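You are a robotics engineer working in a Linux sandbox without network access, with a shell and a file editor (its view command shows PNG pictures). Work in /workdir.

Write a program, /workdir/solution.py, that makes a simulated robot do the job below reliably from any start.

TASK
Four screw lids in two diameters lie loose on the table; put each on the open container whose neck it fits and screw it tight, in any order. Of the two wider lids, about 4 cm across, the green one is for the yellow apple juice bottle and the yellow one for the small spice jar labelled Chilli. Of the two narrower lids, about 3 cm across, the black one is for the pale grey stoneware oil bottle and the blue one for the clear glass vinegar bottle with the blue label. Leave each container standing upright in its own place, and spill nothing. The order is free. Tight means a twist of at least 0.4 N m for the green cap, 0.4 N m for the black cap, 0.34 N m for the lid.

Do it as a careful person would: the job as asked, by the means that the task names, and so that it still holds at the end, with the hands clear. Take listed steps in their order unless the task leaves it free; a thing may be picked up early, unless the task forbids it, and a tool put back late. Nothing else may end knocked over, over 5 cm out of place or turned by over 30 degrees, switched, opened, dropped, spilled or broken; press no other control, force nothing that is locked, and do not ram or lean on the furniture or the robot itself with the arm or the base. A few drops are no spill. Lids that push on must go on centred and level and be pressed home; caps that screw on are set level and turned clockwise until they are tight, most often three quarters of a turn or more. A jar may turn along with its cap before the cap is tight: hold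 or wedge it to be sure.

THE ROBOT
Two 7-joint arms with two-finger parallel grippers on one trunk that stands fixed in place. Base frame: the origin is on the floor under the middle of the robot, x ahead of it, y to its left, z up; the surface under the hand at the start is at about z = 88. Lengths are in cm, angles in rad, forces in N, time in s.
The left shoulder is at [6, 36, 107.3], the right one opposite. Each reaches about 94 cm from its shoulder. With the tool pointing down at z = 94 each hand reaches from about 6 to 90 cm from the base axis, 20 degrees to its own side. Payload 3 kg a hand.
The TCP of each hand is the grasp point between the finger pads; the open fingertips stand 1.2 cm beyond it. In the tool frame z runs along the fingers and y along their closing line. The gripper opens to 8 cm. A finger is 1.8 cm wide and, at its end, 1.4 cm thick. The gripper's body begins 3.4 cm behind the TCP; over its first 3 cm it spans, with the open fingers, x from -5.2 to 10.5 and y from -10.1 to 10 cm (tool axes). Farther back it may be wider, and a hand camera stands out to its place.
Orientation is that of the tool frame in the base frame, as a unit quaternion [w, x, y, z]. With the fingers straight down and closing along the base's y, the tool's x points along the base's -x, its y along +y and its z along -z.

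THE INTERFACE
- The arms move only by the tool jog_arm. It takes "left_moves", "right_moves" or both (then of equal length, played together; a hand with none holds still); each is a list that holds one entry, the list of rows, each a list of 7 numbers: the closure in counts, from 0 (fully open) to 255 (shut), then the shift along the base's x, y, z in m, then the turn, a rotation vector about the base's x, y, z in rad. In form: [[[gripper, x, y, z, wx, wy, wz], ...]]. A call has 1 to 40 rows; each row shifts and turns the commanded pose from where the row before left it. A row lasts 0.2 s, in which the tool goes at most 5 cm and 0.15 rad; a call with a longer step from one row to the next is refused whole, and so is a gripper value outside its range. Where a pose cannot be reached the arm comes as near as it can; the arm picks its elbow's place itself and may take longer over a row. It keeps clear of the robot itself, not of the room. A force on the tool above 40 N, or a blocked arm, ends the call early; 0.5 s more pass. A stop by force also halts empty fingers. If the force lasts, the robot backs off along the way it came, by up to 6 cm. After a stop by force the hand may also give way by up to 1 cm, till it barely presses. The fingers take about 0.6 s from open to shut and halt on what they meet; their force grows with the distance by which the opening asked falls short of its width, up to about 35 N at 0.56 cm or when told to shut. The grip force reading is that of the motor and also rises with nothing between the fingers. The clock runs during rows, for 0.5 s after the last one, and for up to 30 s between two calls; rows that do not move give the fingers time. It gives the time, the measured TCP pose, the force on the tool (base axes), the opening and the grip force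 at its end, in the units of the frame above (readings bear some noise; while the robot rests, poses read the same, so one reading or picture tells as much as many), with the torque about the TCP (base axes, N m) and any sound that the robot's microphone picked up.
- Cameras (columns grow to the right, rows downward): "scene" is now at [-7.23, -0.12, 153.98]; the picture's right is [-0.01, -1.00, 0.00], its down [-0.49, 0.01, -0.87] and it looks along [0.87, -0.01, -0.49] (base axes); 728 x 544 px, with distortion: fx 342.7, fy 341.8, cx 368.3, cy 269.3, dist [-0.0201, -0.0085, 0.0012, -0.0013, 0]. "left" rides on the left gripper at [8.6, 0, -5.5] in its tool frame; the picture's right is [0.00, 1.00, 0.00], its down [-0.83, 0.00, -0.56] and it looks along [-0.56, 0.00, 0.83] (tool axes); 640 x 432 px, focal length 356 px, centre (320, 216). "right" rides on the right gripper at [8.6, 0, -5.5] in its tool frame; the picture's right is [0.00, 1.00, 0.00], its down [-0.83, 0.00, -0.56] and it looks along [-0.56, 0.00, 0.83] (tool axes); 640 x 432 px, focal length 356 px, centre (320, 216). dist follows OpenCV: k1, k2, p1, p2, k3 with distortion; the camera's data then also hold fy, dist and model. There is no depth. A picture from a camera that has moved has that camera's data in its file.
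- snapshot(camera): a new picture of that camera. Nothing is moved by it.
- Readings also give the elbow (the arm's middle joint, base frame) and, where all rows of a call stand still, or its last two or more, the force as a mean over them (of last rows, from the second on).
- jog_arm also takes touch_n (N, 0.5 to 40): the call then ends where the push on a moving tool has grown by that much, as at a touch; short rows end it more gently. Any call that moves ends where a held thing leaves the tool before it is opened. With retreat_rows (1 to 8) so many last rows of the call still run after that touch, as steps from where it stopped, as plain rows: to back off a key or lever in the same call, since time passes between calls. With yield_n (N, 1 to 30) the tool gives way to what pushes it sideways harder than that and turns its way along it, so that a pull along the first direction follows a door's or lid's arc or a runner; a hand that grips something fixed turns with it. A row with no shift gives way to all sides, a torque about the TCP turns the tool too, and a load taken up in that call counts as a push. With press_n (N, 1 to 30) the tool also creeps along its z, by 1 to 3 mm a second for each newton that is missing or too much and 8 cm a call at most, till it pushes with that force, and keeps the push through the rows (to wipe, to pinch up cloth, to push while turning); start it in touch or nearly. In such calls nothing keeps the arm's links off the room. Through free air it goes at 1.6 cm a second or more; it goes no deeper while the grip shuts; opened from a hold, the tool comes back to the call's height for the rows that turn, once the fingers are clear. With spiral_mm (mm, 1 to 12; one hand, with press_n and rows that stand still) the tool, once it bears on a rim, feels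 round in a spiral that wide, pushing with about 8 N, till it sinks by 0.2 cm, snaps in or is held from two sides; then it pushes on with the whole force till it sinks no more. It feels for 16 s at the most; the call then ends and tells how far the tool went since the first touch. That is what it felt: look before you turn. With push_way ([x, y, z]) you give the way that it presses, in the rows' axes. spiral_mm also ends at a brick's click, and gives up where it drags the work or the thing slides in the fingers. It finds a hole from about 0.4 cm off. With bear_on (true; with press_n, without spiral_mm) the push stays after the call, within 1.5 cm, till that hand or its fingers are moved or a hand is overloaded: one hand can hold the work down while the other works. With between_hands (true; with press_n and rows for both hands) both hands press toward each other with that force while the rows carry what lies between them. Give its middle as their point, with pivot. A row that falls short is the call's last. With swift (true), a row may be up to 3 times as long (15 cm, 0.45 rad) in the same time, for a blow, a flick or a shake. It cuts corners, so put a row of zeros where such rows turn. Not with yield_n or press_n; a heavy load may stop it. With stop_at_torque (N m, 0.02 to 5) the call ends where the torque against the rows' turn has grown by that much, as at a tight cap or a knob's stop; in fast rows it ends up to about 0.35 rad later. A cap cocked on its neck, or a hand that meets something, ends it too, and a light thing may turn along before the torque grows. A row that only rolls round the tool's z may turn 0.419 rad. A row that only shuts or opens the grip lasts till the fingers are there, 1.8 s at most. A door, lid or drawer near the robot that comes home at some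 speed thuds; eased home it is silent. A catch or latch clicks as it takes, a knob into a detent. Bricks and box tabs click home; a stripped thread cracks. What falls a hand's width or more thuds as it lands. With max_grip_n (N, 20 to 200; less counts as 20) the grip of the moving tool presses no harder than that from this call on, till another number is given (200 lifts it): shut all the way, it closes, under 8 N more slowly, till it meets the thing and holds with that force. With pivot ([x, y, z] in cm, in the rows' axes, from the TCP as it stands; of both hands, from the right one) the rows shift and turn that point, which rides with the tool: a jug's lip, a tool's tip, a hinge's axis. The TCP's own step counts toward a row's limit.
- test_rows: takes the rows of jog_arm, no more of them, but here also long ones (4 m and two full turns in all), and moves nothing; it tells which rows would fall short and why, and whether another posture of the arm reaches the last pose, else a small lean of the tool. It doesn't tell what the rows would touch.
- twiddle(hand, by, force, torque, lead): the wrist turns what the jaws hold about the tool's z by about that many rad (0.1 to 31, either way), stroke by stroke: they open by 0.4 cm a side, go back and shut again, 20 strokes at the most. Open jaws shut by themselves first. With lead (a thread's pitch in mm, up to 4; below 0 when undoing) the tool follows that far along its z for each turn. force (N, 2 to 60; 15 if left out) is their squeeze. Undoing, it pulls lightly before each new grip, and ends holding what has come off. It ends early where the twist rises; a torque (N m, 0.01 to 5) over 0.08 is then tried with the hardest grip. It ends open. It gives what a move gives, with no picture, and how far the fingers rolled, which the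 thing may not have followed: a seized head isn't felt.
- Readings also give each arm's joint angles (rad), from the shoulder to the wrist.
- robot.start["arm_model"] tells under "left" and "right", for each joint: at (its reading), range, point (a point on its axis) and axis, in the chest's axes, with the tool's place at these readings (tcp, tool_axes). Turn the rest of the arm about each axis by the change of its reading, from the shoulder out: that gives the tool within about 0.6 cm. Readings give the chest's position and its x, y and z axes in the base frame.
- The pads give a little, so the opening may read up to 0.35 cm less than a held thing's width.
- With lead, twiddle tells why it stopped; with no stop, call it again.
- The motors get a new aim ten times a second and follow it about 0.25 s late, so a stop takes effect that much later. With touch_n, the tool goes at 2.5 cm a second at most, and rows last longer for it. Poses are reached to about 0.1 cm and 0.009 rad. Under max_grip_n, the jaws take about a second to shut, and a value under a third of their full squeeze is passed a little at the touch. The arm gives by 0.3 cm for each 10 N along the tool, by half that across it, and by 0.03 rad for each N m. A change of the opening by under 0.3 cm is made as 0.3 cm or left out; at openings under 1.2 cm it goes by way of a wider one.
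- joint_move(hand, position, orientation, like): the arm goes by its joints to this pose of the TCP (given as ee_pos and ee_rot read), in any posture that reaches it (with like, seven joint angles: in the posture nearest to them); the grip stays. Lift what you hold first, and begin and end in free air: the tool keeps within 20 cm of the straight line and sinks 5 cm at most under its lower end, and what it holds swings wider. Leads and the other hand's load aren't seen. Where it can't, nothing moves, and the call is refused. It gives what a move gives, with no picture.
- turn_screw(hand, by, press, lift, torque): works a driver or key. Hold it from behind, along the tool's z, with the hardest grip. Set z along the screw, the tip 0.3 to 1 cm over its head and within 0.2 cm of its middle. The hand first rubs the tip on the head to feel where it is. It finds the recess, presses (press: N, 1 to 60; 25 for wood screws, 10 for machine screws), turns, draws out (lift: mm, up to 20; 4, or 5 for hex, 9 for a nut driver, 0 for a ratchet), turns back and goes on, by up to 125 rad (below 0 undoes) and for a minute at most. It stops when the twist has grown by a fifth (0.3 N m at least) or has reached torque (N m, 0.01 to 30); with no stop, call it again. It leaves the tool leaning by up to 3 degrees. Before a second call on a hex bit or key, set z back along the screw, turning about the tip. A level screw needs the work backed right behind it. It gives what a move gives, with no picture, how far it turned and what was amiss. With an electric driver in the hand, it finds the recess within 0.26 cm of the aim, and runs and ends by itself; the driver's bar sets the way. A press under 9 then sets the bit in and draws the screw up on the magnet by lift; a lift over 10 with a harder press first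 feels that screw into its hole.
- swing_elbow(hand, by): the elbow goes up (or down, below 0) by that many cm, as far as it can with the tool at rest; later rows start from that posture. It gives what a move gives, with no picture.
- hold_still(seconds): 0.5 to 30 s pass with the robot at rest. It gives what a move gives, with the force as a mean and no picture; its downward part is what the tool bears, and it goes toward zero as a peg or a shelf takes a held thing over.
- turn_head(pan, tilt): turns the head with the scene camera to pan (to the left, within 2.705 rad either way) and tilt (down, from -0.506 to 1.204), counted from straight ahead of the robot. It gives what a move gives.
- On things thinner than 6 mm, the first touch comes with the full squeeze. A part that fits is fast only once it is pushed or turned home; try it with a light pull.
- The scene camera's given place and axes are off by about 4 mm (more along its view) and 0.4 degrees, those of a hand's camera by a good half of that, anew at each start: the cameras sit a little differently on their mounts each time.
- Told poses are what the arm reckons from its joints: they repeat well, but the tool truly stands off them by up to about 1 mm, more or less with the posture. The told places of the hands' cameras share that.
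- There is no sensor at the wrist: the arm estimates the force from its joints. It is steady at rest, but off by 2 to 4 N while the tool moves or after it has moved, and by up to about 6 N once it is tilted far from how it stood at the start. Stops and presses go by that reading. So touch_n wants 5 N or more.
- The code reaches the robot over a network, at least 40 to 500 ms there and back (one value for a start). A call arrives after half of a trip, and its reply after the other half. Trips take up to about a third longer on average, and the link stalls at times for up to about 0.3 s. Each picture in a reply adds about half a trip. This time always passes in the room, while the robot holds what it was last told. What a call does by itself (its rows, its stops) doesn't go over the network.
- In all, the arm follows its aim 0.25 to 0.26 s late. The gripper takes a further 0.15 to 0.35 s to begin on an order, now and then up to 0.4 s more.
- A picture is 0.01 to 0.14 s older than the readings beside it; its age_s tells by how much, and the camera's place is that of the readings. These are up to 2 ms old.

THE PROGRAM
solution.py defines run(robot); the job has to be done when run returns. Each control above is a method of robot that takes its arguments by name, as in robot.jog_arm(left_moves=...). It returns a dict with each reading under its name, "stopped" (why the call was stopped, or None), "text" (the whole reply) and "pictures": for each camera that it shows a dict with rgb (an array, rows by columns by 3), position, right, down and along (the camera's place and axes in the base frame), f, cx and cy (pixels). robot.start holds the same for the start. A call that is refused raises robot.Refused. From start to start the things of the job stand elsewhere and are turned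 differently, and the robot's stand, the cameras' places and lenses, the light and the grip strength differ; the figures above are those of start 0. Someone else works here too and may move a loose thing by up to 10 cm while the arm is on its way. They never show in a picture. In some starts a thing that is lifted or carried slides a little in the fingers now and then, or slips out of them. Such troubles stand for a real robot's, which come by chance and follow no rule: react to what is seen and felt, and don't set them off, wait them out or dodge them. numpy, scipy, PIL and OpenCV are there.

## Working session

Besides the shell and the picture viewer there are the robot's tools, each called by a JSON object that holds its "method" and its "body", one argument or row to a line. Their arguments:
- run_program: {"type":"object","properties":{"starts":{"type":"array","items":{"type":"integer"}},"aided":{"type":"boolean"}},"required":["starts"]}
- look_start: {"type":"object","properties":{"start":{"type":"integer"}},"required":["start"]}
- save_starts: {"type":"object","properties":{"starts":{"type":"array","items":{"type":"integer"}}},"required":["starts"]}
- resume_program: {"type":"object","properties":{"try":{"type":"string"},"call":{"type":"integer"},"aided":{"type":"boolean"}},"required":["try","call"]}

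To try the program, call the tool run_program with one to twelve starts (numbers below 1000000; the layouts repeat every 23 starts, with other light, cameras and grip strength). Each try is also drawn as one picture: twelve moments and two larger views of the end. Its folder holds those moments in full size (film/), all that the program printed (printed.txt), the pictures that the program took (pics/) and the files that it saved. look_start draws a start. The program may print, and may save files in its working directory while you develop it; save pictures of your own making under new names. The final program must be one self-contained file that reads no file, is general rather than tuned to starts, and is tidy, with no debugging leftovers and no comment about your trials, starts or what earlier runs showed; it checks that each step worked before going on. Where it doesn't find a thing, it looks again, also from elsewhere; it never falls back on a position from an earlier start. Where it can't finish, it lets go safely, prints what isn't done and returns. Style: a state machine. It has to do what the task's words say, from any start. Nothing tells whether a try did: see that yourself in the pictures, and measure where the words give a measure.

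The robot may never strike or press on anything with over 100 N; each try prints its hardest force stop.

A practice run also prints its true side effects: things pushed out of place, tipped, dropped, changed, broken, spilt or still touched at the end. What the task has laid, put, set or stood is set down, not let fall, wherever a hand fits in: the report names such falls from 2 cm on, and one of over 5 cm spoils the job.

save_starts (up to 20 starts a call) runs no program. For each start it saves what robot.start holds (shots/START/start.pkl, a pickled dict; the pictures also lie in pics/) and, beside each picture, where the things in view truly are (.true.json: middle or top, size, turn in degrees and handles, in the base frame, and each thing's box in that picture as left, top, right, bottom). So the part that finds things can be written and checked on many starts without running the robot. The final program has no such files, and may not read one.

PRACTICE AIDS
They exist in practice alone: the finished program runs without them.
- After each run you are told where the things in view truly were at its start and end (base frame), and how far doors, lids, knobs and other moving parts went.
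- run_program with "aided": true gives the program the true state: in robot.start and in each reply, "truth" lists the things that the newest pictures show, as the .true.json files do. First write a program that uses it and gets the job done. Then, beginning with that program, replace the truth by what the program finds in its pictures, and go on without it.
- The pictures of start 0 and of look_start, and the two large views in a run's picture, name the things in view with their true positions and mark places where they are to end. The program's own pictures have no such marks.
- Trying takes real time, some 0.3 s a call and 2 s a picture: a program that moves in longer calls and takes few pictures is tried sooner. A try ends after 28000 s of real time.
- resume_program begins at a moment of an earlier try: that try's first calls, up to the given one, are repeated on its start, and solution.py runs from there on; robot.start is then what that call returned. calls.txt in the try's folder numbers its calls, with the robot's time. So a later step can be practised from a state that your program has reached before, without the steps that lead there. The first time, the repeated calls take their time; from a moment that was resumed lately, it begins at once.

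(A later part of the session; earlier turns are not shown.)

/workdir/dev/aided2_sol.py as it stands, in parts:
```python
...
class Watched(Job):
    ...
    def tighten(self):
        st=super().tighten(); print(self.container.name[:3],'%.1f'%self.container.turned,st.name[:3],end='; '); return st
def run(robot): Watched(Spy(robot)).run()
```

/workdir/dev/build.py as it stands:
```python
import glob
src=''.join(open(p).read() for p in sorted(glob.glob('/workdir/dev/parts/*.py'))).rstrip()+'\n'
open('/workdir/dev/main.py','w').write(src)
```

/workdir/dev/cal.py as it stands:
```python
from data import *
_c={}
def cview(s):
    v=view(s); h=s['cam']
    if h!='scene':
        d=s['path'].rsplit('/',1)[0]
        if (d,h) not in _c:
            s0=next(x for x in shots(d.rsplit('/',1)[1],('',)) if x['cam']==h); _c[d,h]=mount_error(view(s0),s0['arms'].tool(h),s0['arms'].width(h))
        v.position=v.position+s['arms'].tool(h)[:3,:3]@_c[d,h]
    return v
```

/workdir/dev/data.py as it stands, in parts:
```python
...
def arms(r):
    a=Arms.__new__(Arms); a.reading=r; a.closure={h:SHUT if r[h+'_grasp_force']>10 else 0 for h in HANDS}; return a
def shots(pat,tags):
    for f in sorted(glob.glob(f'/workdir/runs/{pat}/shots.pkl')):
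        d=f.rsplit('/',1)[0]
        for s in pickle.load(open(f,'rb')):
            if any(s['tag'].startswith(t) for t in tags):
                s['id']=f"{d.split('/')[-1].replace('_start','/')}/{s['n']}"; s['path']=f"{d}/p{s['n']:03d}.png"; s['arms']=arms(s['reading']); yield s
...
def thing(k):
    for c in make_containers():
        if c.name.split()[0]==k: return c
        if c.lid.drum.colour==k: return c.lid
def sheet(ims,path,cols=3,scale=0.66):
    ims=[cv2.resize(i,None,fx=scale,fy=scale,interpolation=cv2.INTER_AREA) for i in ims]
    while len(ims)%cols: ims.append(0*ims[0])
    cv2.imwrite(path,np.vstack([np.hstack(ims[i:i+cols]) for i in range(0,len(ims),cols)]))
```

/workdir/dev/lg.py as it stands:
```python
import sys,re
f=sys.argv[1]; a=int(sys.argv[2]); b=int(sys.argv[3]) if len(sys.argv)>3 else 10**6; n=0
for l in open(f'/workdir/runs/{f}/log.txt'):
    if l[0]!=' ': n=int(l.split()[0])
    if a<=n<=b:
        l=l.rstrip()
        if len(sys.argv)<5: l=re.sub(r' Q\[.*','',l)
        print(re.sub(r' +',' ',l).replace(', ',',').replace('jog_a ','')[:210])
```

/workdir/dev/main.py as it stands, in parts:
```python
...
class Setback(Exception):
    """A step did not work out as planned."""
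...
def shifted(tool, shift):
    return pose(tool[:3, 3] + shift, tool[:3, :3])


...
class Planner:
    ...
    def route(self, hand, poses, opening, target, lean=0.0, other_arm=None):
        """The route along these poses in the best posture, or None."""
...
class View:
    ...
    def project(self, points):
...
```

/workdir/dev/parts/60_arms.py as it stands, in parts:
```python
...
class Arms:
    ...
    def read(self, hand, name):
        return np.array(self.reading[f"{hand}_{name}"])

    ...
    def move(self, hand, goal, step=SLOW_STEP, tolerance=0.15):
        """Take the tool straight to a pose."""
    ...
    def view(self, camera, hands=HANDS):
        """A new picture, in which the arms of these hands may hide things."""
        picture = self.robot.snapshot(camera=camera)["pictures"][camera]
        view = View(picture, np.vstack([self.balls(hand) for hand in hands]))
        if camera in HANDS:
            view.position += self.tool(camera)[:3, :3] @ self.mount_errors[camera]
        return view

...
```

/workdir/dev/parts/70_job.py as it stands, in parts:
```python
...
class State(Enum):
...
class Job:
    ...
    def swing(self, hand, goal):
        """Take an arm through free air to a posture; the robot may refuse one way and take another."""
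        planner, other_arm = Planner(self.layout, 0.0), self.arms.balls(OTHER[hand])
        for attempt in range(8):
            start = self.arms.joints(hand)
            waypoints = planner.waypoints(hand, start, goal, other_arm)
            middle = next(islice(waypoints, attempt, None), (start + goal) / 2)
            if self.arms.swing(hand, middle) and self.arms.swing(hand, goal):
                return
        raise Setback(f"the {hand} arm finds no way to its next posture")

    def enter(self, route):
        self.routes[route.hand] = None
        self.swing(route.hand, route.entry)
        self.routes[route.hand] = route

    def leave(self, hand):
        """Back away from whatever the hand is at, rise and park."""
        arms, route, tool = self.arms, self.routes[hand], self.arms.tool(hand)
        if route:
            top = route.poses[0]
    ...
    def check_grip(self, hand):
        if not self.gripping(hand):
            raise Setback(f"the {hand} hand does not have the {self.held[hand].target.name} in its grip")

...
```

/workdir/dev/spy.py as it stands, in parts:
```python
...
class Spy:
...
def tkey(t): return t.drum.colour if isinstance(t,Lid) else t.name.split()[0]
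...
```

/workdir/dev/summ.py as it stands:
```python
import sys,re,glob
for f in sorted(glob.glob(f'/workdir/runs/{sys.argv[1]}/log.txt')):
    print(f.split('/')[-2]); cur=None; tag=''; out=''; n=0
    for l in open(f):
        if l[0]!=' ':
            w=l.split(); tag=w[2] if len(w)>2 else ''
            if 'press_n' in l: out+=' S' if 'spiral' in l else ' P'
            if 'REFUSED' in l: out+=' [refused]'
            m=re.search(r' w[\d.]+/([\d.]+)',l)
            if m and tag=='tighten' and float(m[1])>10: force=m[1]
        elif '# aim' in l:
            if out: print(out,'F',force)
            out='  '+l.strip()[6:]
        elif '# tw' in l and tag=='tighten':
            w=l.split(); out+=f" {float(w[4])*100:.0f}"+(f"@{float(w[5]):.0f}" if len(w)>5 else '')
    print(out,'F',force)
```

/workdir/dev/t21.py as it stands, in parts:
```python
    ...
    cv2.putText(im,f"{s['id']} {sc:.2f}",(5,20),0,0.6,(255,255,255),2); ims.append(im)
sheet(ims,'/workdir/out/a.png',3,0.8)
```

```bash
cd /workdir/dev; python3 lg.py 018_start103 375 382 q | cut -c1-230; python3 lg.py 018_start109 294 303 q | cut -c1-230
```

```text
375 t773 hold r g0 n23 d[ 0. 0.01 -19.66] w0.00 -> [36.92,32.14,115.99] F[-2.2,-0.8,-1.3] T-0.11 w8.01/0.1 Q[0.6,0.5,0.9,1.7,-2.1,1.4,-1.1]
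376 t774 hold r g0 n23 d[ -0.01 0.01 -19.69] w0.00 -> [36.92,32.14,115.98] F[-2.2,-0.7,-1.2] T-0.12 w8.01/0.0 Q[0.6,0.5,0.9,1.7,-2.1,1.4,-1.1]
377 t774 hold r g0 n23 d[ -0.01 0.01 -19.68] w0.00 -> [36.92,32.14,115.98] F[-2.2,-0.7,-1.3] T-0.12 w8.01/0.1 Q[0.6,0.5,0.9,1.7,-2.1,1.4,-1.1]
378 t776 release r g0 n6 d[-0.01 0.01 6.02] w0.00 -> [36.88,32.17,122.05] F[-1.6,-0.2,-1.9] T-0.41 w8.01/0.1 Q[0.6,0.5,0.9,1.7,-2.1,1.3,-1.2]
379 t779 release joint r -> [54.36,-14.99,128.54] F[-0.9,-2.5,-2.1] T-0.02 w8.01/0.1 Q[0.2,-0.2,0.5,1.9,-1.0,1.5,-0.9]
380 t781 release joint r -> [36.08,-38.23,131.88] F[-1.7,-1.1,-1.1] T-0.25 w8.01/0.1 Q[0.0,-0.8,-0.1,2.2,0.1,1.6,-0.7]
381 snap scene survey
382 snap left survey
294 t683 hold l g0 n3 d[0. 0. 0.] w0.00 -> [36.09,38.18,131.87] F[-0.3,-0.4,2.2] T0.05 w7.96/0.0 Q[0.0,-0.8,-0.1,2.2,0.1,1.6,-0.7]
295 joint_move REFUSED it found no way there; nothing moved [ 0.54 -1.12 -0.45 2.41 1.18 0.72 -0.33]
296 t687 hold joint l -> [41.68,60.3,139.26] F[2.9,0.9,6.4] T-0.39 w7.96/0.1 Q[-0.4,-0.5,-0.5,2.3,1.6,1.6,-0.4]
297 t689 hold joint l -> [42.06,32.24,145.14] F[3.1,2.2,7.7] T-0.44 w7.96/0.1 Q[-0.2,-0.9,-0.1,2.5,1.9,1.3,0.5]
298 joint_move REFUSED it found no way there; nothing moved [ 0.36 -1.52 0.04 2.46 2.14 0.17 0.04]
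299 joint_move REFUSED it found no way there; nothing moved [ 0.69 -1.25 -0.64 2.82 1.89 1.18 0.43]
300 t693 hold joint l -> [6.85,65.46,157.67] F[3.7,4.4,5.7] T-0.23 w7.96/0.0 Q[-1.1,-0.9,-0.4,2.5,2.7,1.6,0.8]
301 t697 hold joint l -> [40.03,65.63,152.26] F[3.2,2.1,3.6] T-0.02 w7.96/0.0 Q[-0.7,-0.6,0.2,2.0,2.0,-0.1,0.0]
302 t701 hold joint l -> [44.36,33.1,121.99] F[1.5,2.3,5.7] T-0.36 w7.96/0.0 Q[1.1,-1.4,-0.8,2.6,2.3,-0.2,0.1]
303 t708 hold l g0 n30 d[ -0.01 0.02 -25.69] w-0.00 -> [44.32,33.09,96.17] F[0.4,1.0,7.6] T0.05 w7.96/0.0 Q[1.0,-1.4,-1.6,2.9,1.7,0.2,-0.2]
```

```bash
cd /workdir/dev; python3 - <<'E'
p='parts/70_job.py'; s=open(p).read()
s=s.replace('''        self.routes[route.hand] = None
        self.swing(route.hand, route.entry)
        self.routes[route.hand] = route
''','''        try:
            self.swing(route.hand, route.entry)
        except Setback:
            self.layout.shunned.append(route)
            raise
        self.routes[route.hand] = route
''').replace("for attempt in range(8):","for attempt in range(12):")
open(p,'w').write(s)
E
python3 build.py; cat > fault.py <<'E'
exec(open('/workdir/dev/aided2_sol.py').read())
class Faulty(Watched):
    done=set()
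    def once(self,k):
        if k in self.done: return False
        self.done.add(k); return True
    def aim(self,route):
        on,grip=super().aim(route); k=tkey(route.target)
        if k=='spice' and self.once(k):
            self.arms.move(route.hand,shifted(on,(0.3,0,0.3))); self.arms.grip(route.hand,route.opening); print('dropped'); self.check_grip(route.hand)
        return on,grip
    def survey(self):
        st=super().survey()
        if self.once('first'):
            for l in self.layout.lids: l.xy=l.xy+(-2.5,2.0)
        return st
    def screw(self):
        k=tkey(self.container)
        if k=='apple' and self.container.turned>2 and self.once(k): raise Setback('injected')
        if k=='oil' and self.container.turned>2 and self.once(k): return State.UNSCREW
        if k=='vinegar' and self.container.turned>4 and self.once(k): return State.UNSCREW
        return super().screw()
def run(robot): Faulty(Spy(robot)).run()
E
cp fault.py ../solution.py
```

```text
(no output)
```

{"method": "run_program", "body": {
  "starts": [103,104],
  "aided": true
}}

```text
start 103: the program ran to its end; ended at 1237 s after 573 calls; force stops 0; side effects: none; picture: runs/019_start103/film.png
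truly, at the start (base frame, cm): apple juice bottle middle [44.3, 39.6, 97.9], turned 101.0 degrees; stoneware oil bottle middle [55.8, 17.3, 98.6], turned 137.0 degrees; condiment bottle middle [52.4, -3.6, 99.6], turned 10.0 degrees; spice jar middle [51.6, -22.1, 93.0], turned -49.0 degrees; lid middle [45.0, -13.0, 88.9], turned -90.0 degrees; lid middle [45.0, 1.0, 88.9], turned -90.0 degrees; green cap middle [45.0, 30.0, 88.8], turned -90.0 degrees; black cap middle [45.0, 15.0, 88.8], turned -90.0 degrees
truly, at the end (base frame, cm): apple juice bottle middle [44.3, 39.7, 97.9], turned 98.0 degrees; stoneware oil bottle middle [56.0, 17.0, 98.6], turned 133.0 degrees; condiment bottle middle [52.3, -4.5, 99.6], turned 10.0 degrees; spice jar middle [52.2, -22.3, 93.0], turned -53.0 degrees; green cap middle [44.3, 39.7, 107.4], turned -117.0 degrees; black cap middle [56.0, 17.0, 108.9], turned 125.0 degrees; lid middle [52.2, -22.3, 97.4], turned -164.0 degrees; lid middle [52.3, -4.5, 110.7], turned -89.0 degrees
FETCH: the black lid is no longer where it was
UNSCREW: the black lid did not run down the thread
oil 4.8 REL; SCREW: injected
UNSCREW: the blue lid did not run down the thread
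vin 5.0 REL; dropped
SEAT: the left hand does not have the yellow lid in its grip
locate spice jar left [ 0.33 -0.68]
spi 9.0 REL; HOLD: the right hand fell short
app 4.7 REL;

start 104: the program ran to its end; ended at 1583 s after 609 calls; force stops 0; side effects: none; picture: runs/019_start104/film.png
truly, at the start (base frame, cm): apple juice bottle middle [57.5, 38.5, 97.9], turned -156.0 degrees; stoneware oil bottle middle [61.8, 22.1, 98.6], turned -95.0 degrees; condiment bottle middle [58.0, -39.4, 99.6], turned 14.0 degrees; spice jar middle [60.0, -11.2, 93.0], turned 48.0 degrees; green cap middle [50.0, 20.0, 88.8], turned -90.0 degrees; red cherry middle [76.1, 31.7, 89.6], turned -149.0 degrees; red cherry middle [75.5, 34.3, 89.6], turned 160.0 degrees; red cherry middle [78.4, 30.4, 89.6], turned -90.0 degrees; red cherry middle [78.5, 33.4, 89.6], turned -100.0 degrees; red cherry middle [77.3, 36.3, 89.6], turned 110.0 degrees; white cherry bowl middle [78.5, 33.5, 90.1], turned -90.0 degrees; red cherry middle [80.8, 31.6, 89.6], turned -41.0 degrees; red cherry middle [79.9, 36.0, 89.6], turned 55.0 degrees; red cherry middle [81.8, 34.3, 89.6], turned 11.0 degrees; black cap middle [50.0, 5.0, 88.8], turned -90.0 degrees; lid middle [50.0, -23.0, 88.9], turned -90.0 degrees
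truly, at the end (base frame, cm): apple juice bottle middle [57.5, 38.6, 97.9], turned -156.0 degrees; stoneware oil bottle middle [61.9, 21.8, 98.6], turned -94.0 degrees; condiment bottle middle [57.4, -39.7, 99.6], turned 11.0 degrees; spice jar middle [60.4, -11.3, 93.0], turned 46.0 degrees; lid middle [57.4, -39.7, 110.7], turned 177.0 degrees; green cap middle [57.5, 38.6, 107.4], turned -100.0 degrees; black cap middle [61.9, 21.8, 108.9], turned -22.0 degrees
FETCH: the black lid is no longer where it was
UNSCREW: the black lid did not run down the thread
oil 4.6 REL; SCREW: injected
app 4.7 REL; UNSCREW: the blue lid did not run down the thread
vin 4.9 REL; dropped
SEAT: the left hand does not have the yellow lid in its grip
aim spice [ 0.11  0.16 -0.08] 178
SEAT: the yellow lid did not sink onto the neck
aim spice [ 0.03  0.04 -0.07] 177
SEAT: the yellow lid did not sink onto the neck
PUT_DOWN: the left hand was stopped: stopped in row 19 (left hand): the held thing left the tool; the commanded pose is now the measured one
Not done: the yellow lid is not tight on the spice jar.
```

```bash
cd /workdir/dev; r=019_start104; n=$(grep -n 'held thing' ../runs/$r/log.txt | tail -1 | cut -d: -f2 | cut -d' ' -f1); echo $n; python3 lg.py $r $((n-3)) $((n+7)) | cut -c1-170; grep -a 'yellow \[.*tilt 1[0-9][0-9]' ../runs/$r/log.txt | head -3; grep -a -E 'snap.*(fetch|seat):(yellow|spice)' ../runs/$r/log.txt; python3 lg.py $r $((n+7)) | grep -E 'yellow|snap' | head -30 | tr '\n' ';'
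```

```text
536
533 snap right survey
534 t1442 put_down joint l -> [57.94,12.16,131.41] F[0.7,0.7,0.2] T0.25 w3.72/39.0 
 yellow [58.1,12.8,129.8] tilt 158 yaw -66.0
535 t1445 put_down joint l -> [67.95,-11.02,119.96] F[-0.6,-0.7,-0.8] T0.44 w3.72/38.9 
 yellow [68.0,-11.0,118.3] tilt 177 yaw -63.0
536 t1449 put_down l g255 n32 d[ 0.05 0.02 -27.72] w0.00 -> [67.99,-10.96,103.57] F[-0.8,-0.7,-0.1] T0.32 w1.96/0.1 stopped in row 19 (left hand): the held thing left the
 yellow [76.2,-17.6,90.4] tilt 92 yaw -96.0
537 t1451 release l g67 n3 d[0. 0. 0.] w0.00 -> [67.98,-10.94,103.53] F[-1.1,0.3,0.1] T0.28 w5.92/0.0 
 yellow [87.7,-17.7,90.0] tilt 90 yaw 46.0
538 t1455 release l g67 n12 d[ 0. 0. 16.47] w0.00 -> [67.96,-10.97,120.03] F[-0.1,-0.2,-0.1] T0.32 w5.92/0.0 
539 t1458 release joint l -> [58.15,13.11,131.82] F[0.2,0.7,-0.1] T0.21 w5.92/0.0 
540 t1460 release joint l -> [36.13,38.2,131.83] F[-0.6,-0.5,0.1] T0.38 w5.92/0.1 
541 snap scene survey
542 snap left survey
543 snap right survey
      yellow [66.5, -10.3, 88.9] tilt 180 yaw -67.0
      yellow [66.5, -10.3, 119.1] tilt 180 yaw -67.0
      yellow [57.4, 15.4, 130.0] tilt 160 yaw -67.0
395 snap left fetch:yellow
413 snap left seat:spice
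450 snap left fetch:yellow
469 snap left seat:spice
500 snap left fetch:yellow
518 snap left seat:spice
543 snap right survey;546 snap left survey;547 snap scene survey;552 snap right survey;553 snap scene survey;558 snap left survey;559 snap scene survey;564 snap right survey;565 snap scene survey;572 snap right carry:spice;583 snap scene survey;584 snap left survey;585 snap right survey;588 snap left survey;589 snap scene survey;594 snap right survey;595 snap scene survey;600 snap left survey;601 snap scene survey;606 snap right survey;607 snap scene survey;
```

```bash
cd /workdir/dev; sed -i "s/print(self.container.name\[:3\],'%.1f'%self.container.turned,st.name\[:3\],end='; '); //" aided2_sol.py; cp aided2_sol.py ../solution.py
```

```text
(no output)
```

{"method": "run_program", "body": {
  "starts": [112,113,114,115,116,117,118,119,120,121,122,123],
  "aided": true
}}

```text
start 112: the program ran to its end; ended at 563 s after 263 calls; force stops 0; side effects: none; picture: runs/020_start112/film.png
truly, at the start (base frame, cm): apple juice bottle middle [57.7, 36.4, 97.9], turned -169.0 degrees; stoneware oil bottle middle [56.0, 14.5, 98.6], turned -51.0 degrees; condiment bottle middle [41.2, -35.0, 99.6], turned -1.0 degrees; spice jar middle [50.1, -2.6, 93.0], turned 42.0 degrees; lid middle [45.0, -23.0, 88.9], turned -90.0 degrees; lid middle [45.0, -9.0, 88.9], turned -90.0 degrees
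truly, at the end (base frame, cm): apple juice bottle middle [57.7, 36.4, 97.9], turned -170.0 degrees; stoneware oil bottle middle [56.0, 14.5, 98.6], turned -51.0 degrees; condiment bottle middle [41.2, -35.0, 99.6], turned 0.0 degrees; spice jar middle [50.1, -2.7, 93.0], turned 34.0 degrees; lid middle [41.2, -35.0, 110.7], turned 97.0 degrees; green cap middle [57.7, 36.4, 107.4], turned -99.0 degrees; black cap middle [56.0, 14.5, 108.9], turned 146.0 degrees

start 113: the program ran to its end; ended at 610 s after 296 calls; force stops 0; side effects: none; picture: runs/020_start113/film.png
truly, at the start (base frame, cm): apple juice bottle middle [44.2, 32.0, 97.9], turned -97.0 degrees; stoneware oil bottle middle [59.8, 26.5, 98.6], turned -152.0 degrees; condiment bottle middle [60.3, -16.8, 99.6], turned 64.0 degrees; spice jar middle [58.9, -8.2, 93.0], turned -154.0 degrees; red cherry middle [76.1, 31.7, 89.6], turned -149.0 degrees; red cherry middle [75.5, 34.3, 89.6], turned 160.0 degrees; lid middle [50.0, -23.0, 88.9], turned -90.0 degrees; red cherry middle [78.4, 30.4, 89.6], turned -90.0 degrees; red cherry middle [78.5, 33.4, 89.6], turned -100.0 degrees; red cherry middle [77.3, 36.3, 89.6], turned 110.0 degrees; white cherry bowl middle [78.5, 33.5, 90.1], turned -90.0 degrees; green cap middle [50.0, 20.0, 88.8], turned -90.0 degrees; red cherry middle [80.8, 31.6, 89.6], turned -41.0 degrees; red cherry middle [79.9, 36.0, 89.6], turned 55.0 degrees; lid middle [50.0, -9.0, 88.9], turned -90.0 degrees; red cherry middle [81.8, 34.3, 89.6], turned 11.0 degrees
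truly, at the end (base frame, cm): apple juice bottle middle [44.1, 32.0, 97.9], turned -104.0 degrees; stoneware oil bottle middle [59.6, 26.5, 98.6], turned -153.0 degrees; condiment bottle middle [60.2, -16.8, 99.6], turned 63.0 degrees; spice jar middle [59.3, -8.3, 93.0], turned -162.0 degrees; green cap middle [44.1, 32.0, 107.4], turned -109.0 degrees; black cap middle [59.6, 26.5, 108.9], turned -48.0 degrees; lid middle [60.2, -16.8, 110.7], turned -50.0 degrees

start 114: the program ran to its end; ended at 895 s after 400 calls; force stops 0; side effects: none; picture: runs/020_start114/film.png
truly, at the start (base frame, cm): apple juice bottle middle [49.1, 39.8, 97.9], turned -68.0 degrees; stoneware oil bottle middle [58.8, 19.9, 98.6], turned -51.0 degrees; condiment bottle middle [55.0, -30.4, 99.6], turned -23.0 degrees; spice jar middle [59.5, -21.9, 93.0], turned 91.0 degrees; lid middle [50.0, -13.0, 88.9], turned -90.0 degrees; black cap middle [50.0, 15.0, 88.8], turned -90.0 degrees; green cap middle [50.0, 30.0, 88.8], turned -90.0 degrees; lid middle [50.0, 1.0, 88.9], turned -90.0 degrees; lime middle [85.0, -24.4, 92.4], turned -87.0 degrees
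truly, at the end (base frame, cm): apple juice bottle middle [49.0, 39.8, 97.9], turned -66.0 degrees; stoneware oil bottle middle [58.8, 19.9, 98.6], turned -52.0 degrees; condiment bottle middle [55.1, -30.3, 99.6], turned -24.0 degrees; spice jar middle [59.5, -22.0, 93.0], turned 89.0 degrees; green cap middle [49.0, 39.8, 107.3], turned 167.0 degrees; lid middle [55.1, -30.3, 110.7], turned 175.0 degrees; black cap middle [58.8, 19.9, 108.9], turned 47.0 degrees
aim apple [0.03 0.09 0.03] 4
FETCH: the right hand was stopped: stopped in row 11 (right hand): the held thing left the tool; the commanded pose is now the measured one
aim spice [0.19 0.16 0.06] 180
SEAT: the yellow lid did not sink onto the neck
aim spice [0.15 0.07 0.09] 179
SEAT: the yellow lid did not sink onto the neck
PUT_DOWN: the right arm was stopped: stopped (right hand): the held thing left the tool; the commanded pose is now the measured one
aim spice [ 0.18 -0.06  0.08] 180
SEAT: the yellow lid did not sink onto the neck
Not done: the yellow lid is not tight on the spice jar.

start 115: the program ran to its end; ended at 765 s after 357 calls; force stops 0; side effects: none; picture: runs/020_start115/film.png
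truly, at the start (base frame, cm): apple juice bottle middle [52.1, 32.7, 97.9], turned 63.0 degrees; stoneware oil bottle middle [64.7, 5.4, 98.6], turned -95.0 degrees; condiment bottle middle [65.5, -31.7, 99.6], turned -151.0 degrees; spice jar middle [61.1, -22.2, 93.0], turned -138.0 degrees; green cap middle [55.0, 20.0, 88.8], turned -90.0 degrees; lid middle [55.0, -23.0, 88.9], turned -90.0 degrees
truly, at the end (base frame, cm): apple juice bottle middle [52.1, 32.7, 97.9], turned 63.0 degrees; stoneware oil bottle middle [64.7, 4.7, 98.6], turned -104.0 degrees; condiment bottle middle [65.8, -31.6, 99.6], turned -157.0 degrees; spice jar middle [61.1, -22.4, 93.0], turned -140.0 degrees; green cap middle [52.1, 32.7, 107.3], turned -108.0 degrees; lid middle [65.8, -31.6, 110.7], turned -6.0 degrees

start 116: the program ran to its end; ended at 635 s after 284 calls; force stops 0; side effects: none; picture: runs/020_start116/film.png
truly, at the start (base frame, cm): apple juice bottle middle [54.5, 34.2, 97.9], turned 88.0 degrees; stoneware oil bottle middle [60.2, 5.6, 98.6], turned 97.0 degrees; condiment bottle middle [53.0, -34.8, 99.6], turned 36.0 degrees; spice jar middle [49.1, -12.2, 93.0], turned 35.0 degrees; lid middle [50.0, -18.0, 88.9], turned -90.0 degrees; lid middle [50.0, -4.0, 88.9], turned -90.0 degrees
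truly, at the end (base frame, cm): apple juice bottle middle [54.5, 34.3, 97.9], turned 88.0 degrees; stoneware oil bottle middle [60.2, 5.6, 98.6], turned 96.0 degrees; condiment bottle middle [52.9, -34.8, 99.6], turned 35.0 degrees; spice jar middle [49.1, -12.2, 93.0], turned 36.0 degrees; lid middle [52.9, -34.8, 110.7], turned 149.0 degrees; green cap middle [54.5, 34.3, 107.3], turned -165.0 degrees; lid middle [49.1, -12.2, 97.4], turned -60.0 degrees
aim spice [-0.08 -0.24 -0.01] 3

start 117: the program ran to its end; ended at 704 s after 304 calls; force stops 0; side effects: none; picture: runs/020_start117/film.png
truly, at the start (base frame, cm): apple juice bottle middle [60.8, 17.3, 97.9], turned -3.0 degrees; stoneware oil bottle middle [61.7, 2.6, 98.6], turned -3.0 degrees; condiment bottle middle [59.9, -41.3, 99.6], turned 164.0 degrees; spice jar middle [56.6, -15.5, 93.0], turned 22.0 degrees; green cap middle [50.0, 20.0, 88.8], turned -90.0 degrees; lid middle [50.0, -23.0, 88.9], turned -90.0 degrees; black cap middle [50.0, 5.0, 88.8], turned -90.0 degrees
truly, at the end (base frame, cm): apple juice bottle middle [60.6, 17.3, 97.9], turned -4.0 degrees; stoneware oil bottle middle [61.8, 2.1, 98.6], turned -6.0 degrees; condiment bottle middle [60.3, -41.5, 99.6], turned 165.0 degrees; spice jar middle [56.6, -15.5, 93.0], turned 21.0 degrees; lid middle [60.3, -41.5, 110.7], turned -51.0 degrees; green cap middle [60.6, 17.3, 107.4], turned -2.0 degrees
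aim spice [-0.01 -0.09  0.02] 4

start 118: the program ran to its end; ended at 764 s after 363 calls; force stops 0; side effects: none; picture: runs/020_start118/film.png
truly, at the start (base frame, cm): apple juice bottle middle [61.5, 28.4, 97.9], turned -21.0 degrees; stoneware oil bottle middle [56.8, 13.3, 98.6], turned -84.0 degrees; condiment bottle middle [56.7, -31.8, 99.6], turned 168.0 degrees; spice jar middle [56.1, -16.6, 93.0], turned 38.0 degrees; green cap middle [50.0, 25.0, 88.8], turned -90.0 degrees; black cap middle [50.0, 10.0, 88.8], turned -90.0 degrees
truly, at the end (base frame, cm): apple juice bottle middle [61.7, 28.7, 97.9], turned -23.0 degrees; stoneware oil bottle middle [56.8, 13.4, 98.6], turned -84.0 degrees; condiment bottle middle [56.7, -31.8, 99.6], turned 171.0 degrees; spice jar middle [56.0, -16.5, 93.0], turned 31.0 degrees; lid middle [56.7, -31.8, 110.7], turned 33.0 degrees; green cap middle [61.7, 28.7, 107.3], turned 121.0 degrees; black cap middle [56.8, 13.4, 108.9], turned 173.0 degrees; lid middle [56.0, -16.5, 97.5], turned -148.0 degrees

start 119: the program ran to its end; ended at 558 s after 254 calls; force stops 0; side effects: none; picture: runs/020_start119/film.png
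truly, at the start (base frame, cm): apple juice bottle middle [54.5, 39.1, 97.9], turned -91.0 degrees; stoneware oil bottle middle [58.6, 22.9, 98.6], turned -49.0 degrees; condiment bottle middle [54.8, -28.1, 99.6], turned 114.0 degrees; spice jar middle [45.1, 2.1, 93.0], turned 0.0 degrees; lid middle [50.0, -18.0, 88.9], turned -90.0 degrees; lid middle [50.0, -4.0, 88.9], turned -90.0 degrees; green cap middle [50.0, 25.0, 88.8], turned -90.0 degrees; black cap middle [50.0, 10.0, 88.8], turned -90.0 degrees
truly, at the end (base frame, cm): apple juice bottle middle [54.5, 39.0, 97.9], turned -92.0 degrees; stoneware oil bottle middle [58.6, 22.9, 98.6], turned -50.0 degrees; condiment bottle middle [54.8, -28.2, 99.6], turned 114.0 degrees; spice jar middle [45.1, 2.2, 93.0], turned 1.0 degrees; lid middle [54.8, -28.2, 110.7], turned 136.0 degrees; green cap middle [54.5, 39.0, 107.4], turned -137.0 degrees; black cap middle [58.6, 22.9, 108.9], turned -63.0 degrees

start 120: the program ran to its end; ended at 802 s after 341 calls; force stops 0; side effects: none; picture: runs/020_start120/film.png
truly, at the start (base frame, cm): apple juice bottle middle [61.2, 26.2, 97.9], turned 23.0 degrees; stoneware oil bottle middle [57.1, 16.4, 98.6], turned -3.0 degrees; condiment bottle middle [52.9, -36.3, 99.6], turned 106.0 degrees; spice jar middle [56.1, 8.8, 93.0], turned 3.0 degrees; lid middle [50.0, -18.0, 88.9], turned -90.0 degrees; green cap middle [50.0, 25.0, 88.8], turned -90.0 degrees; lid middle [50.0, -4.0, 88.9], turned -90.0 degrees; black cap middle [50.0, 10.0, 88.8], turned -90.0 degrees; red cherry middle [76.1, 36.7, 89.6], turned -149.0 degrees; red cherry middle [75.5, 39.3, 89.6], turned 160.0 degrees; red cherry middle [78.4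, 35.4, 89.6], turned -90.0 degrees; red cherry middle [78.5, 38.4, 89.6], turned -100.0 degrees; white cherry bowl middle [78.5, 38.5, 90.1], turned -90.0 degrees; red cherry middle [77.3, 41.3, 89.6], turned 110.0 degrees; red cherry middle [80.8, 36.6, 89.6], turned -41.0 degrees; red cherry middle [79.9, 41.0, 89.6], turned 55.0 degrees
truly, at the end (base frame, cm): apple juice bottle middle [61.2, 26.2, 97.9], turned 23.0 degrees; stoneware oil bottle middle [57.2, 16.1, 98.6], turned -10.0 degrees; condiment bottle middle [52.9, -36.3, 99.6], turned 106.0 degrees; spice jar middle [56.3, 8.7, 93.0], turned 1.0 degrees; lid middle [52.9, -36.3, 110.7], turned 103.0 degrees; green cap middle [61.2, 26.2, 107.3], turned -117.0 degrees; black cap middle [57.2, 16.1, 108.9], turned -25.0 degrees

start 121: the program ran to its end; ended at 729 s after 349 calls; force stops 0; side effects: none; picture: runs/020_start121/film.png
truly, at the start (base frame, cm): apple juice bottle middle [45.0, 30.8, 97.9], turned -178.0 degrees; stoneware oil bottle middle [60.8, -8.5, 98.6], turned 92.0 degrees; condiment bottle middle [59.1, -27.4, 99.6], turned -164.0 degrees; spice jar middle [50.8, -1.3, 93.0], turned -49.0 degrees; green cap middle [50.0, 20.0, 88.8], turned -90.0 degrees; black cap middle [50.0, 5.0, 88.8], turned -90.0 degrees; red cherry middle [76.1, 31.7, 89.6], turned -149.0 degrees; red cherry middle [75.5, 34.3, 89.6], turned 160.0 degrees; red cherry middle [78.4, 30.4, 89.6], turned -90.0 degrees; lid middle [50.0, -23.0, 88.9], turned -90.0 degrees; red cherry middle [78.5, 33.4, 89.6], turned -100.0 degrees; white cherry bowl middle [78.5, 33.5, 90.1], turned -90.0 degrees; red cherry middle [77.3, 36.3, 89.6], turned 110.0 degrees; red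 cherry middle [80.8, 31.6, 89.6], turned -41.0 degrees; lid middle [50.0, -9.0, 88.9], turned -90.0 degrees
truly, at the end (base frame, cm): apple juice bottle middle [45.0, 30.8, 97.9], turned 178.0 degrees; stoneware oil bottle middle [61.2, -8.6, 98.6], turned 97.0 degrees; condiment bottle middle [59.2, -27.3, 99.6], turned -171.0 degrees; spice jar middle [51.0, -1.5, 93.0], turned -56.0 degrees; green cap middle [45.0, 30.8, 107.3], turned 31.0 degrees; lid middle [59.2, -27.3, 110.7], turned -173.0 degrees; black cap middle [61.2, -8.6, 108.8], turned 156.0 degrees

start 122: the program ran to its end; ended at 770 s after 317 calls; force stops 1, the hardest at 40 N; side effects: none; picture: runs/020_start122/film.png
truly, at the start (base frame, cm): apple juice bottle middle [50.2, 17.3, 97.9], turned -87.0 degrees; stoneware oil bottle middle [59.0, 10.0, 98.6], turned -90.0 degrees; condiment bottle middle [46.6, -26.6, 99.6], turned -3.0 degrees; spice jar middle [52.1, -1.7, 93.0], turned 123.0 degrees; red cherry middle [71.1, 36.7, 89.6], turned -149.0 degrees; red cherry middle [73.4, 35.4, 89.6], turned -90.0 degrees; red cherry middle [70.5, 39.3, 89.6], turned 160.0 degrees; red cherry middle [73.5, 38.4, 89.6], turned -100.0 degrees; white cherry bowl middle [73.5, 38.5, 90.1], turned -90.0 degrees; red cherry middle [75.8, 36.6, 89.6], turned -41.0 degrees; red cherry middle [72.3, 41.3, 89.6], turned 110.0 degrees; green cap middle [45.0, 25.0, 88.8], turned -90.0 degrees; red cherry middle [74.9, 41.0, 89.6], turned 55.0 degrees; red cherry middle [76.8, 39.3, 89.6], turned 11.0 degrees; pitted cherry middle [81.5, 13.4, 91.6], turned 70.0 degrees; pitted cherry middle [83.2, 15.6, 91.6], turned -13.0 degrees
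truly, at the end (base frame, cm): apple juice bottle middle [49.7, 16.9, 97.9], turned -91.0 degrees; stoneware oil bottle middle [59.8, 11.2, 98.6], turned -90.0 degrees; condiment bottle middle [46.7, -26.6, 99.6], turned -3.0 degrees; spice jar middle [52.2, -1.6, 93.0], turned 116.0 degrees; lid middle [46.7, -26.6, 110.7], turned -32.0 degrees; green cap middle [49.7, 16.9, 107.4], turned 80.0 degrees; black cap middle [59.8, 11.2, 108.8], turned 3.0 degrees

start 123: the program ran to its end; ended at 652 s after 298 calls; force stops 0; side effects: none; picture: runs/020_start123/film.png
truly, at the start (base frame, cm): apple juice bottle middle [46.2, 46.2, 97.9], turned -85.0 degrees; stoneware oil bottle middle [61.2, 16.1, 98.6], turned 159.0 degrees; condiment bottle middle [60.8, -33.4, 99.6], turned -83.0 degrees; spice jar middle [56.3, -7.4, 93.0], turned -105.0 degrees; green cap middle [50.0, 30.0, 88.8], turned -90.0 degrees; black cap middle [50.0, 15.0, 88.8], turned -90.0 degrees
truly, at the end (base frame, cm): apple juice bottle middle [46.2, 46.2, 97.9], turned -85.0 degrees; stoneware oil bottle middle [61.1, 16.1, 98.6], turned 158.0 degrees; condiment bottle middle [60.9, -33.4, 99.6], turned -83.0 degrees; spice jar middle [56.3, -7.4, 93.0], turned -105.0 degrees; green cap middle [46.2, 46.2, 107.4], turned -45.0 degrees; lid middle [60.9, -33.4, 110.7], turned -168.0 degrees; black cap middle [61.1, 16.1, 108.9], turned 57.0 degrees
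```

```bash
cd /workdir/dev; r=020_start114; for n in $(grep -n 'held thing' ../runs/$r/log.txt | cut -d: -f2 | cut -d' ' -f1); do python3 lg.py $r $((n-2)) $((n+3)) | cut -c1-150; echo; done; r=020_start122; grep -a -E 'stopped|force' ../runs/$r/log.txt | grep -v 'torque' | cut -c1-100;  grep -a 'yellow \[' ../runs/020_start114/log.txt | tr -d '\n' | sed 's/  */ /g; s/yellow//g; s/ yaw [-0-9.]*//g' | cut -c1-1800
```

```text
229 t503 fetch:yellow r g67 n6 d[ 0. 0.08 -2.46] w0.00 -> [49.99,0.93,89.73] F[-1.4,0.5,0.5] T0.09 w5.92/0.1 
230 t506 fetch:yellow r g255 n3 d[0. 0. 0.] w0.00 -> [49.99,0.95,89.75] F[-1.5,-0.1,0.2] T0.04 w3.81/31.9 
231 t508 fetch:yellow r g255 n22 d[ 0. 0. 30.25] w0.00 -> [49.94,0.93,105.01] F[-1.5,-0.8,0.1] T-0.07 w2.82/0.0 stopped in row 11 (right hand): the he
 yellow [49.2,0.6,90.2] tilt 104 yaw -38.0
232 t510 release r g67 n3 d[0. 0. 0.] w0.00 -> [49.97,0.94,104.98] F[-1.4,-0.8,0.0] T-0.06 w5.92/0.0 
 yellow [47.3,-0.7,88.9] tilt 180 yaw -4.0
233 t513 release r g67 n12 d[ 0. 0. 15.02] w0.00 -> [49.95,0.87,120.08] F[-0.1,0.0,-1.1] T0.03 w5.92/0.0 
234 t514 release joint r -> [48.05,-21.68,127.98] F[-2.0,-0.8,0.5] T0.03 w5.92/0.1 

325 snap left survey
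326 snap right survey
327 t740 put_down joint r -> [46.1,-21.97,127.47] F[-1.3,-1.9,1.1] T0.16 w0.0/25.2 stopped (right hand): the held thing left the tool; the commanded p
 yellow [46.4,-22.0,91.2] tilt 178 yaw -14.0
328 t742 release r g67 n3 d[0. 0. 0.] w0.00 -> [46.1,-21.98,127.47] F[-1.3,-1.9,1.1] T0.15 w5.92/0.0 
 yellow [46.4,-22.0,88.9] tilt 180 yaw -14.0
329 t743 release joint r -> [42.04,-30.9,130.23] F[-1.0,-0.7,-1.0] T0.15 w5.92/0.0 
330 t744 release joint r -> [36.12,-38.2,131.87] F[0.0,0.8,-0.2] T0.0 w5.92/0.1 

39 t91 seat:apple jog_a r g255 n3 d[0. 0. 0.] w0.00 {'press_n': 8, 'spiral_mm': 6} -> [50.11, 17.34,
106 t265 seat:vinegar jog_a l g255 n3 d[0. 0. 0.] w0.00 {'press_n': 8, 'spiral_mm': 6} -> [46.85, -2
172 t431 seat:spice jog_a l g255 n3 d[0. 0. 0.] w0.00 {'press_n': 8, 'spiral_mm': 6} -> [52.39, -1.4
  [50.0, 1.0, 88.9] tilt 0  [49.2, 0.6, 90.2] tilt 104  [47.3, -0.7, 88.9] tilt 180  [47.3, -0.8, 119.2] tilt 180  [46.1, -21.1, 126.8] tilt 173  [36.0, -38.4, 131.1] tilt 176  [50.8, -29.9, 129.8] tilt 166  [62.1, -16.9, 119.2] tilt 180  [61.6, -17.1, 102.4] tilt 180  [62.1, -17.0, 100.5] tilt 180  [62.1, -17.0, 99.3] tilt 180  [62.1, -17.0, 98.9] tilt 180  [62.0, -17.6, 98.9] tilt 180  [61.8, -17.6, 118.7] tilt 180  [50.5, -30.3, 128.9] tilt 166  [35.9, -38.4, 130.6] tilt 175  [46.0, -22.3, 126.2] tilt 174  [46.9, -2.2, 118.6] tilt 179  [46.9, -2.0, 91.1] tilt 179  [47.0, -2.0, 88.9] tilt 180  [47.0, -2.0, 118.9] tilt 179  [45.9, -22.3, 126.5] tilt 175  [35.8, -38.4, 130.8] tilt 176  [50.8, -31.3, 129.4] tilt 173  [62.1, -17.1, 119.0] tilt 180  [61.8, -17.1, 102.2] tilt 179  [62.1, -17.1, 100.4] tilt 179  [62.1, -17.0, 99.4] tilt 179  [62.1, -17.0, 98.9] tilt 179  [62.1, -17.6, 98.9] tilt 179  [61.8, -17.6, 118.5] tilt 179  [50.6, -31.3, 128.2] tilt 173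  [35.8, -38.4, 129.9] tilt 178  [46.4, -22.0, 91.2] tilt 178  [46.4, -22.0, 88.9] tilt 180  [46.4, -22.1, 119.2] tilt 180  [42.5, -30.2, 125.8] tilt 177  [35.9, -38.3, 131.1] tilt 177  [53.5, -34.9, 121.5] tilt 160  [61.9, -17.1, 119.2] tilt 179  [61.5, -17.2, 102.4] tilt 180  [62.0, -17.2, 100.5] tilt 180  [62.0, -17.1, 99.3] tilt 180  [62.0, -17.1, 98.9] tilt 180  [62.0, -17.7, 98.9] tilt 180  [61.7, -17.7, 118.8] tilt 180  [52.8, -34.0, 123.1] tilt 165  [35.9, -38.4, 131.0] tilt 177  [42.4, -30.3, 126.1] tilt 177  [46.8, -23.0, 119.1] tilt 180  [46.8, -23.0, 91.6] tilt 179  [46.9, -23.0, 89.1] tilt 180  [46.8, -23.0, 88.9] tilt 180
```

```bash
cd /workdir/dev; r=020_start122; grep -a -v -E '^ ' ../runs/$r/log.txt | sed -E 's/ Q\[.*//' | grep -a -o -E '^[0-9]+ t[0-9]+ [a-z:]+|(stopped|the spiral|it ).*' | paste -sd' ' | sed -E 's/([0-9]+ t[0-9]+ [a-z:]+ )+([0-9]+ t[0-9]+ [a-z:]+ )/\n\2/g' | cut -c1-140; python3 summ.py '020*' | cut -c1-130 | grep -c ' S '; grep -a -i force ../runs/$r/calls.txt
```

```text
20 t45 hold it found no way there; nothing moved [ 0.67 -1.07 -0.48  2.38  1.17  0.75 -0.34] 
23 t50 hold it found no way there; nothing moved [ 0.74 -1.45 -0.1   2.4   2.07  0.14  0.02] 
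39 t91 seat:apple stopped in row 3 (left hand): the force on the tool passed its limit a 
60 t156 screw stopped in row 3 (right hand): the torque grew by the amount asked; th 
106 t265 seat:vinegar stopped in row 3 (left hand): it sank and bears again, or is held from 
123 t312 screw stopped in row 4 (left hand): the torque grew by the amount asked; the 
172 t431 seat:spice stopped in row 3 (left hand): it sank and bears again, or is held from 
189 t478 screw stopped in row 2 (left hand): the torque grew by the amount asked; the 
240 t597 hold it found no way there; nothing moved [ 0.52 -1.12 -0.45  2.41  1.18  0.72 -0.34] 
243 t602 hold it found no way there; nothing moved [ 0.34 -1.52  0.04  2.46  2.14  0.17  0.04] it found no way there; nothing moved [ 0.67 -
278 t691 screw stopped in row 3 (right hand): the torque grew by the amount asked; th 
313 t766 release 314 t768 release
33
```

```bash
cd /workdir/dev; python3 lg.py 020_start122 33 44 | cut -c1-200; python3 summ.py '020*' | sed -E 's/ -?[0-9]+@[0-9]+//g; s/ \[refused\]//g' | grep -v 020_ | awk '{printf "%s;", $0} END{print ""}' | sed 's/  */ /g; s/ F [0-9.]*//g' | cut -c1-2500
```

```text
33 t76 seat joint r -> [50.3,17.96,119.97] F[1.7,-0.6,-0.2] T0.1 w3.83/27.8 | [50.16,17.61,96.35] F[1.7,0.0,-0.9] T-0.19 
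 green [50.3,18.0,119.0] tilt 1 yaw 51.0
34 t78 seat r g255 n9 d[ 0.07 -0.63 -6.93] w0.00 -> [50.46,17.3,113.03] F[0.7,-0.5,-0.7] T0.19 w3.83/27.3 | [50.16,17.62,96.35] F[1.9,1.5,-0.5] T-0.2 
 green [50.4,17.4,112.0] tilt 1 yaw 51.0
35 snap right seat:apple
 # aim apple [ 0.15 -0.03 -0.06] 1
36 t81 seat:apple r g255 n4 d[-0.06 -0.12 -1.96] w-0.00 -> [50.34,17.24,111.13] F[2.1,0.2,-0.9] T0.16 w3.83/27.5 | [50.16,17.62,96.35] F[1.7,1.8,-0.6] T-0.15 
 green [50.3,17.3,110.1] tilt 1 yaw 51.0
37 t83 seat:apple r g255 n4 d[ 0.06 -0.06 -1.16] w-0.00 -> [50.46,17.15,109.94] F[0.3,-0.2,0.1] T0.25 w3.83/27.7 | [50.16,17.62,96.35] F[1.8,1.4,-0.7] T-0.19 
 green [50.4,17.2,108.9] tilt 0 yaw 51.0
38 t86 seat:apple r g255 n10 d[0. 0. 0.] w0.00 {'press_n': 6} -> [50.48,17.17,109.62] F[-0.2,-0.1,5.5] T0.25 w3.83/27.7 | [50.16,17.62,96.35] F[2.1,1.9,-0.6] T-0.19 
 green [50.4,17.2,108.6] tilt 0 yaw 51.0
39 t91 seat:apple r g255 n3 d[0. 0. 0.] w0.00 {'press_n': 8,'spiral_mm': 6} -> [50.11,17.34,108.68] F[1.4,-1.0,-4.1] T0.1 w3.83/27.8 | [50.05,17.69,96.37] F[-1.6,1.6,0.0] T-0.03 stopped in row 3 (left
 green [50.1,17.4,107.7] tilt 0 yaw 51.0
40 t98 screw r g255 n17 d[ 0. 0. -0.06] w-1.10 {'stop_at_torque': 0.35} -> [50.14,17.31,108.81] F[-0.5,-0.8,-1.2] T0.02 w3.83/27.8 | [50.08,17.71,96.36] F[1.6,2.2,-0.4] T-0.12 
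41 t100 screw r g64 n3 d[0. 0. 0.] w0.00 -> [50.14,17.32,108.8] F[-0.6,-0.4,-0.7] T0.06 w6.03/0.1 | [50.07,17.7,96.36] F[1.6,1.3,-0.2] T-0.15 
 # tw apple 1.10 0.11 75.0
42 t103 screw r g64 n9 d[-0.03 0.02 -0.21] w1.10 -> [50.16,17.34,108.58] F[0.4,-0.6,0.0] T0.1 w6.03/0.1 | [50.07,17.7,96.36] F[0.7,1.9,0.1] T-0.13 
 # tw apple 1.10 0.12 75.0
43 t105 screw r g255 n3 d[0. 0. 0.] w0.00 -> [50.15,17.34,108.6] F[0.3,-0.8,-0.1] T0.12 w3.87/29.1 | [50.07,17.7,96.36] F[0.5,2.2,0.2] T-0.12 
44 t110 screw r g255 n17 d[ 0. 0. -0.06] w-1.10 {'stop_at_torque': 0.35} -> [50.14,17.29,108.52] F[-0.1,-0.8,0.5] T0.16 w3.87/30.0 | [50.08,17.64,96.36] F[1.2,1.1,0.2] T-0.15 
 oil [-0.13 -0.02 -0.05] 0 P S; vinegar [-0.03 0.01 0.03] 0 P; spice [ 0.1 -0.09 0.05] 0 P; apple [ 0.01 -0.1 0.01] 0 P; oil [-0.09 0.07 0.05] 0 P S; apple [ 0.01 0.06 -0.11] 0 P; vinegar [-0.04 0.07 0.01] 2 P; spice [-0.15 0.02 0.06] 0 P; oil [0.07 0.12 0.07] 0 P S; apple [0.03 0.09 0.03] 4 P S; vinegar [-0.06 0.09 0.05] 0 P S; spice [0.19 0.16 0.06] 180 P S; spice [0.15 0.07 0.09] 179 P S; spice [ 0.18 -0.06 0.08] 180 P S; oil [-0.15 -0.03 -0.13] 0 P S; apple [0.01 0.01 0. ] 0 P; spice [-0.07 0.06 -0.07] 1 P S; vinegar [0.02 0.07 0.12] 1 P; oil [-0.1 0.17 -0.03] 1 P S; apple [-0.05 -0.22 -0.18] 0 P S; spice [-0.08 -0.24 -0.01] 3 P S; vinegar [-0.01 0.07 0.03] 0 P S; oil [-0.23 -0.05 -0.19] 0 P S; apple [-0.2 -0.13 -0.03] 0 P S; spice [-0.01 -0.09 0.02] 4 P; vinegar [0.3 0.2 0.21] 2 P S; vinegar [ 0.02 0.05 -0. ] 0 P S; spice [-0.02 0.04 0.02] 0 P; oil [ 0.05 0.01 -0.03] 0 P S; apple [ 0.08 0.01 -0.05] 0 P S; oil [ 0. 0.1 -0.02] 0 P S; apple [-0.03 0.2 0.06] 0 P S; vinegar [ 0.1 -0.1 0.16] 0 P S; spice [ 0.02 -0.07 0.08] 0 P; vinegar [0.13 0.04 0.12] 0 P; apple [-0.07 0.07 0.03] 0 P; oil [0.02 0.18 0.05] 0 P S; spice [-0.16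 0.01 0.03] 0 P; apple [-0.01 -0.28 0.07] 1 P S; vinegar [-0.03 0.04 0. ] 0 P S; oil [-0.13 0.07 -0.1 ] 0 P S; spice [-0.05 -0.02 0.05] 0 P S;; apple [ 0.15 -0.03 -0.06] 1 P S; vinegar [0.08 0.17 0.04] 0 P S; spice [-0.17 -0.04 -0.05] 2 P S; oil [ 0.05 -0.05 0.02] 1 P; oil [-0.15 0.04 0.02] 0 P S; apple [-0. -0.11 -0.04] 0 P; vinegar [-0.06 -0.03 -0.01] 0 P S; spice [-0.02 0.02 0.05] 1 P;
```

```bash
cd /workdir/dev; export OMP_NUM_THREADS=1 OPENBLAS_NUM_THREADS=1; cat > t27.py <<'E'
from cal import *
ims=[]; seen=set()
for s in shots(sys.argv[1],('fetch:','seat:','carry:')):
    k=s['tag'].split(':')[1]; t=thing(k); l=t if isinstance(t,Lid) else t.lid; c=l.drum.colour
    if s['tag'][0]=='c' and l is not t: continue
    tr=s['truth'][c]; key=(c,s['tag'][0],tr['tilt']>90,s['id'].rsplit('/',1)[0] if tr['tilt']>90 else 0)
    if key in seen: continue
    seen.add(key); v=view(s); p=v.project(np.array(tr['centre'])).astype(int); im=cv2.copyMakeBorder(cv2.imread(s['path']),90,90,90,90,0)[p[1]:p[1]+180,p[0]:p[0]+180].copy()
    cv2.putText(im,f"{s['id']} {tr['tilt']}",(2,12),0,0.4,(255,255,255),1); ims.append((key[1],c,key[2],len(ims),im))
sheet([i[-1] for i in sorted(ims)],'/workdir/out/a.png',6,1.2)
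E
python3 t27.py '0[12][90]_start1[01]4'
```

```text
(no output)
```

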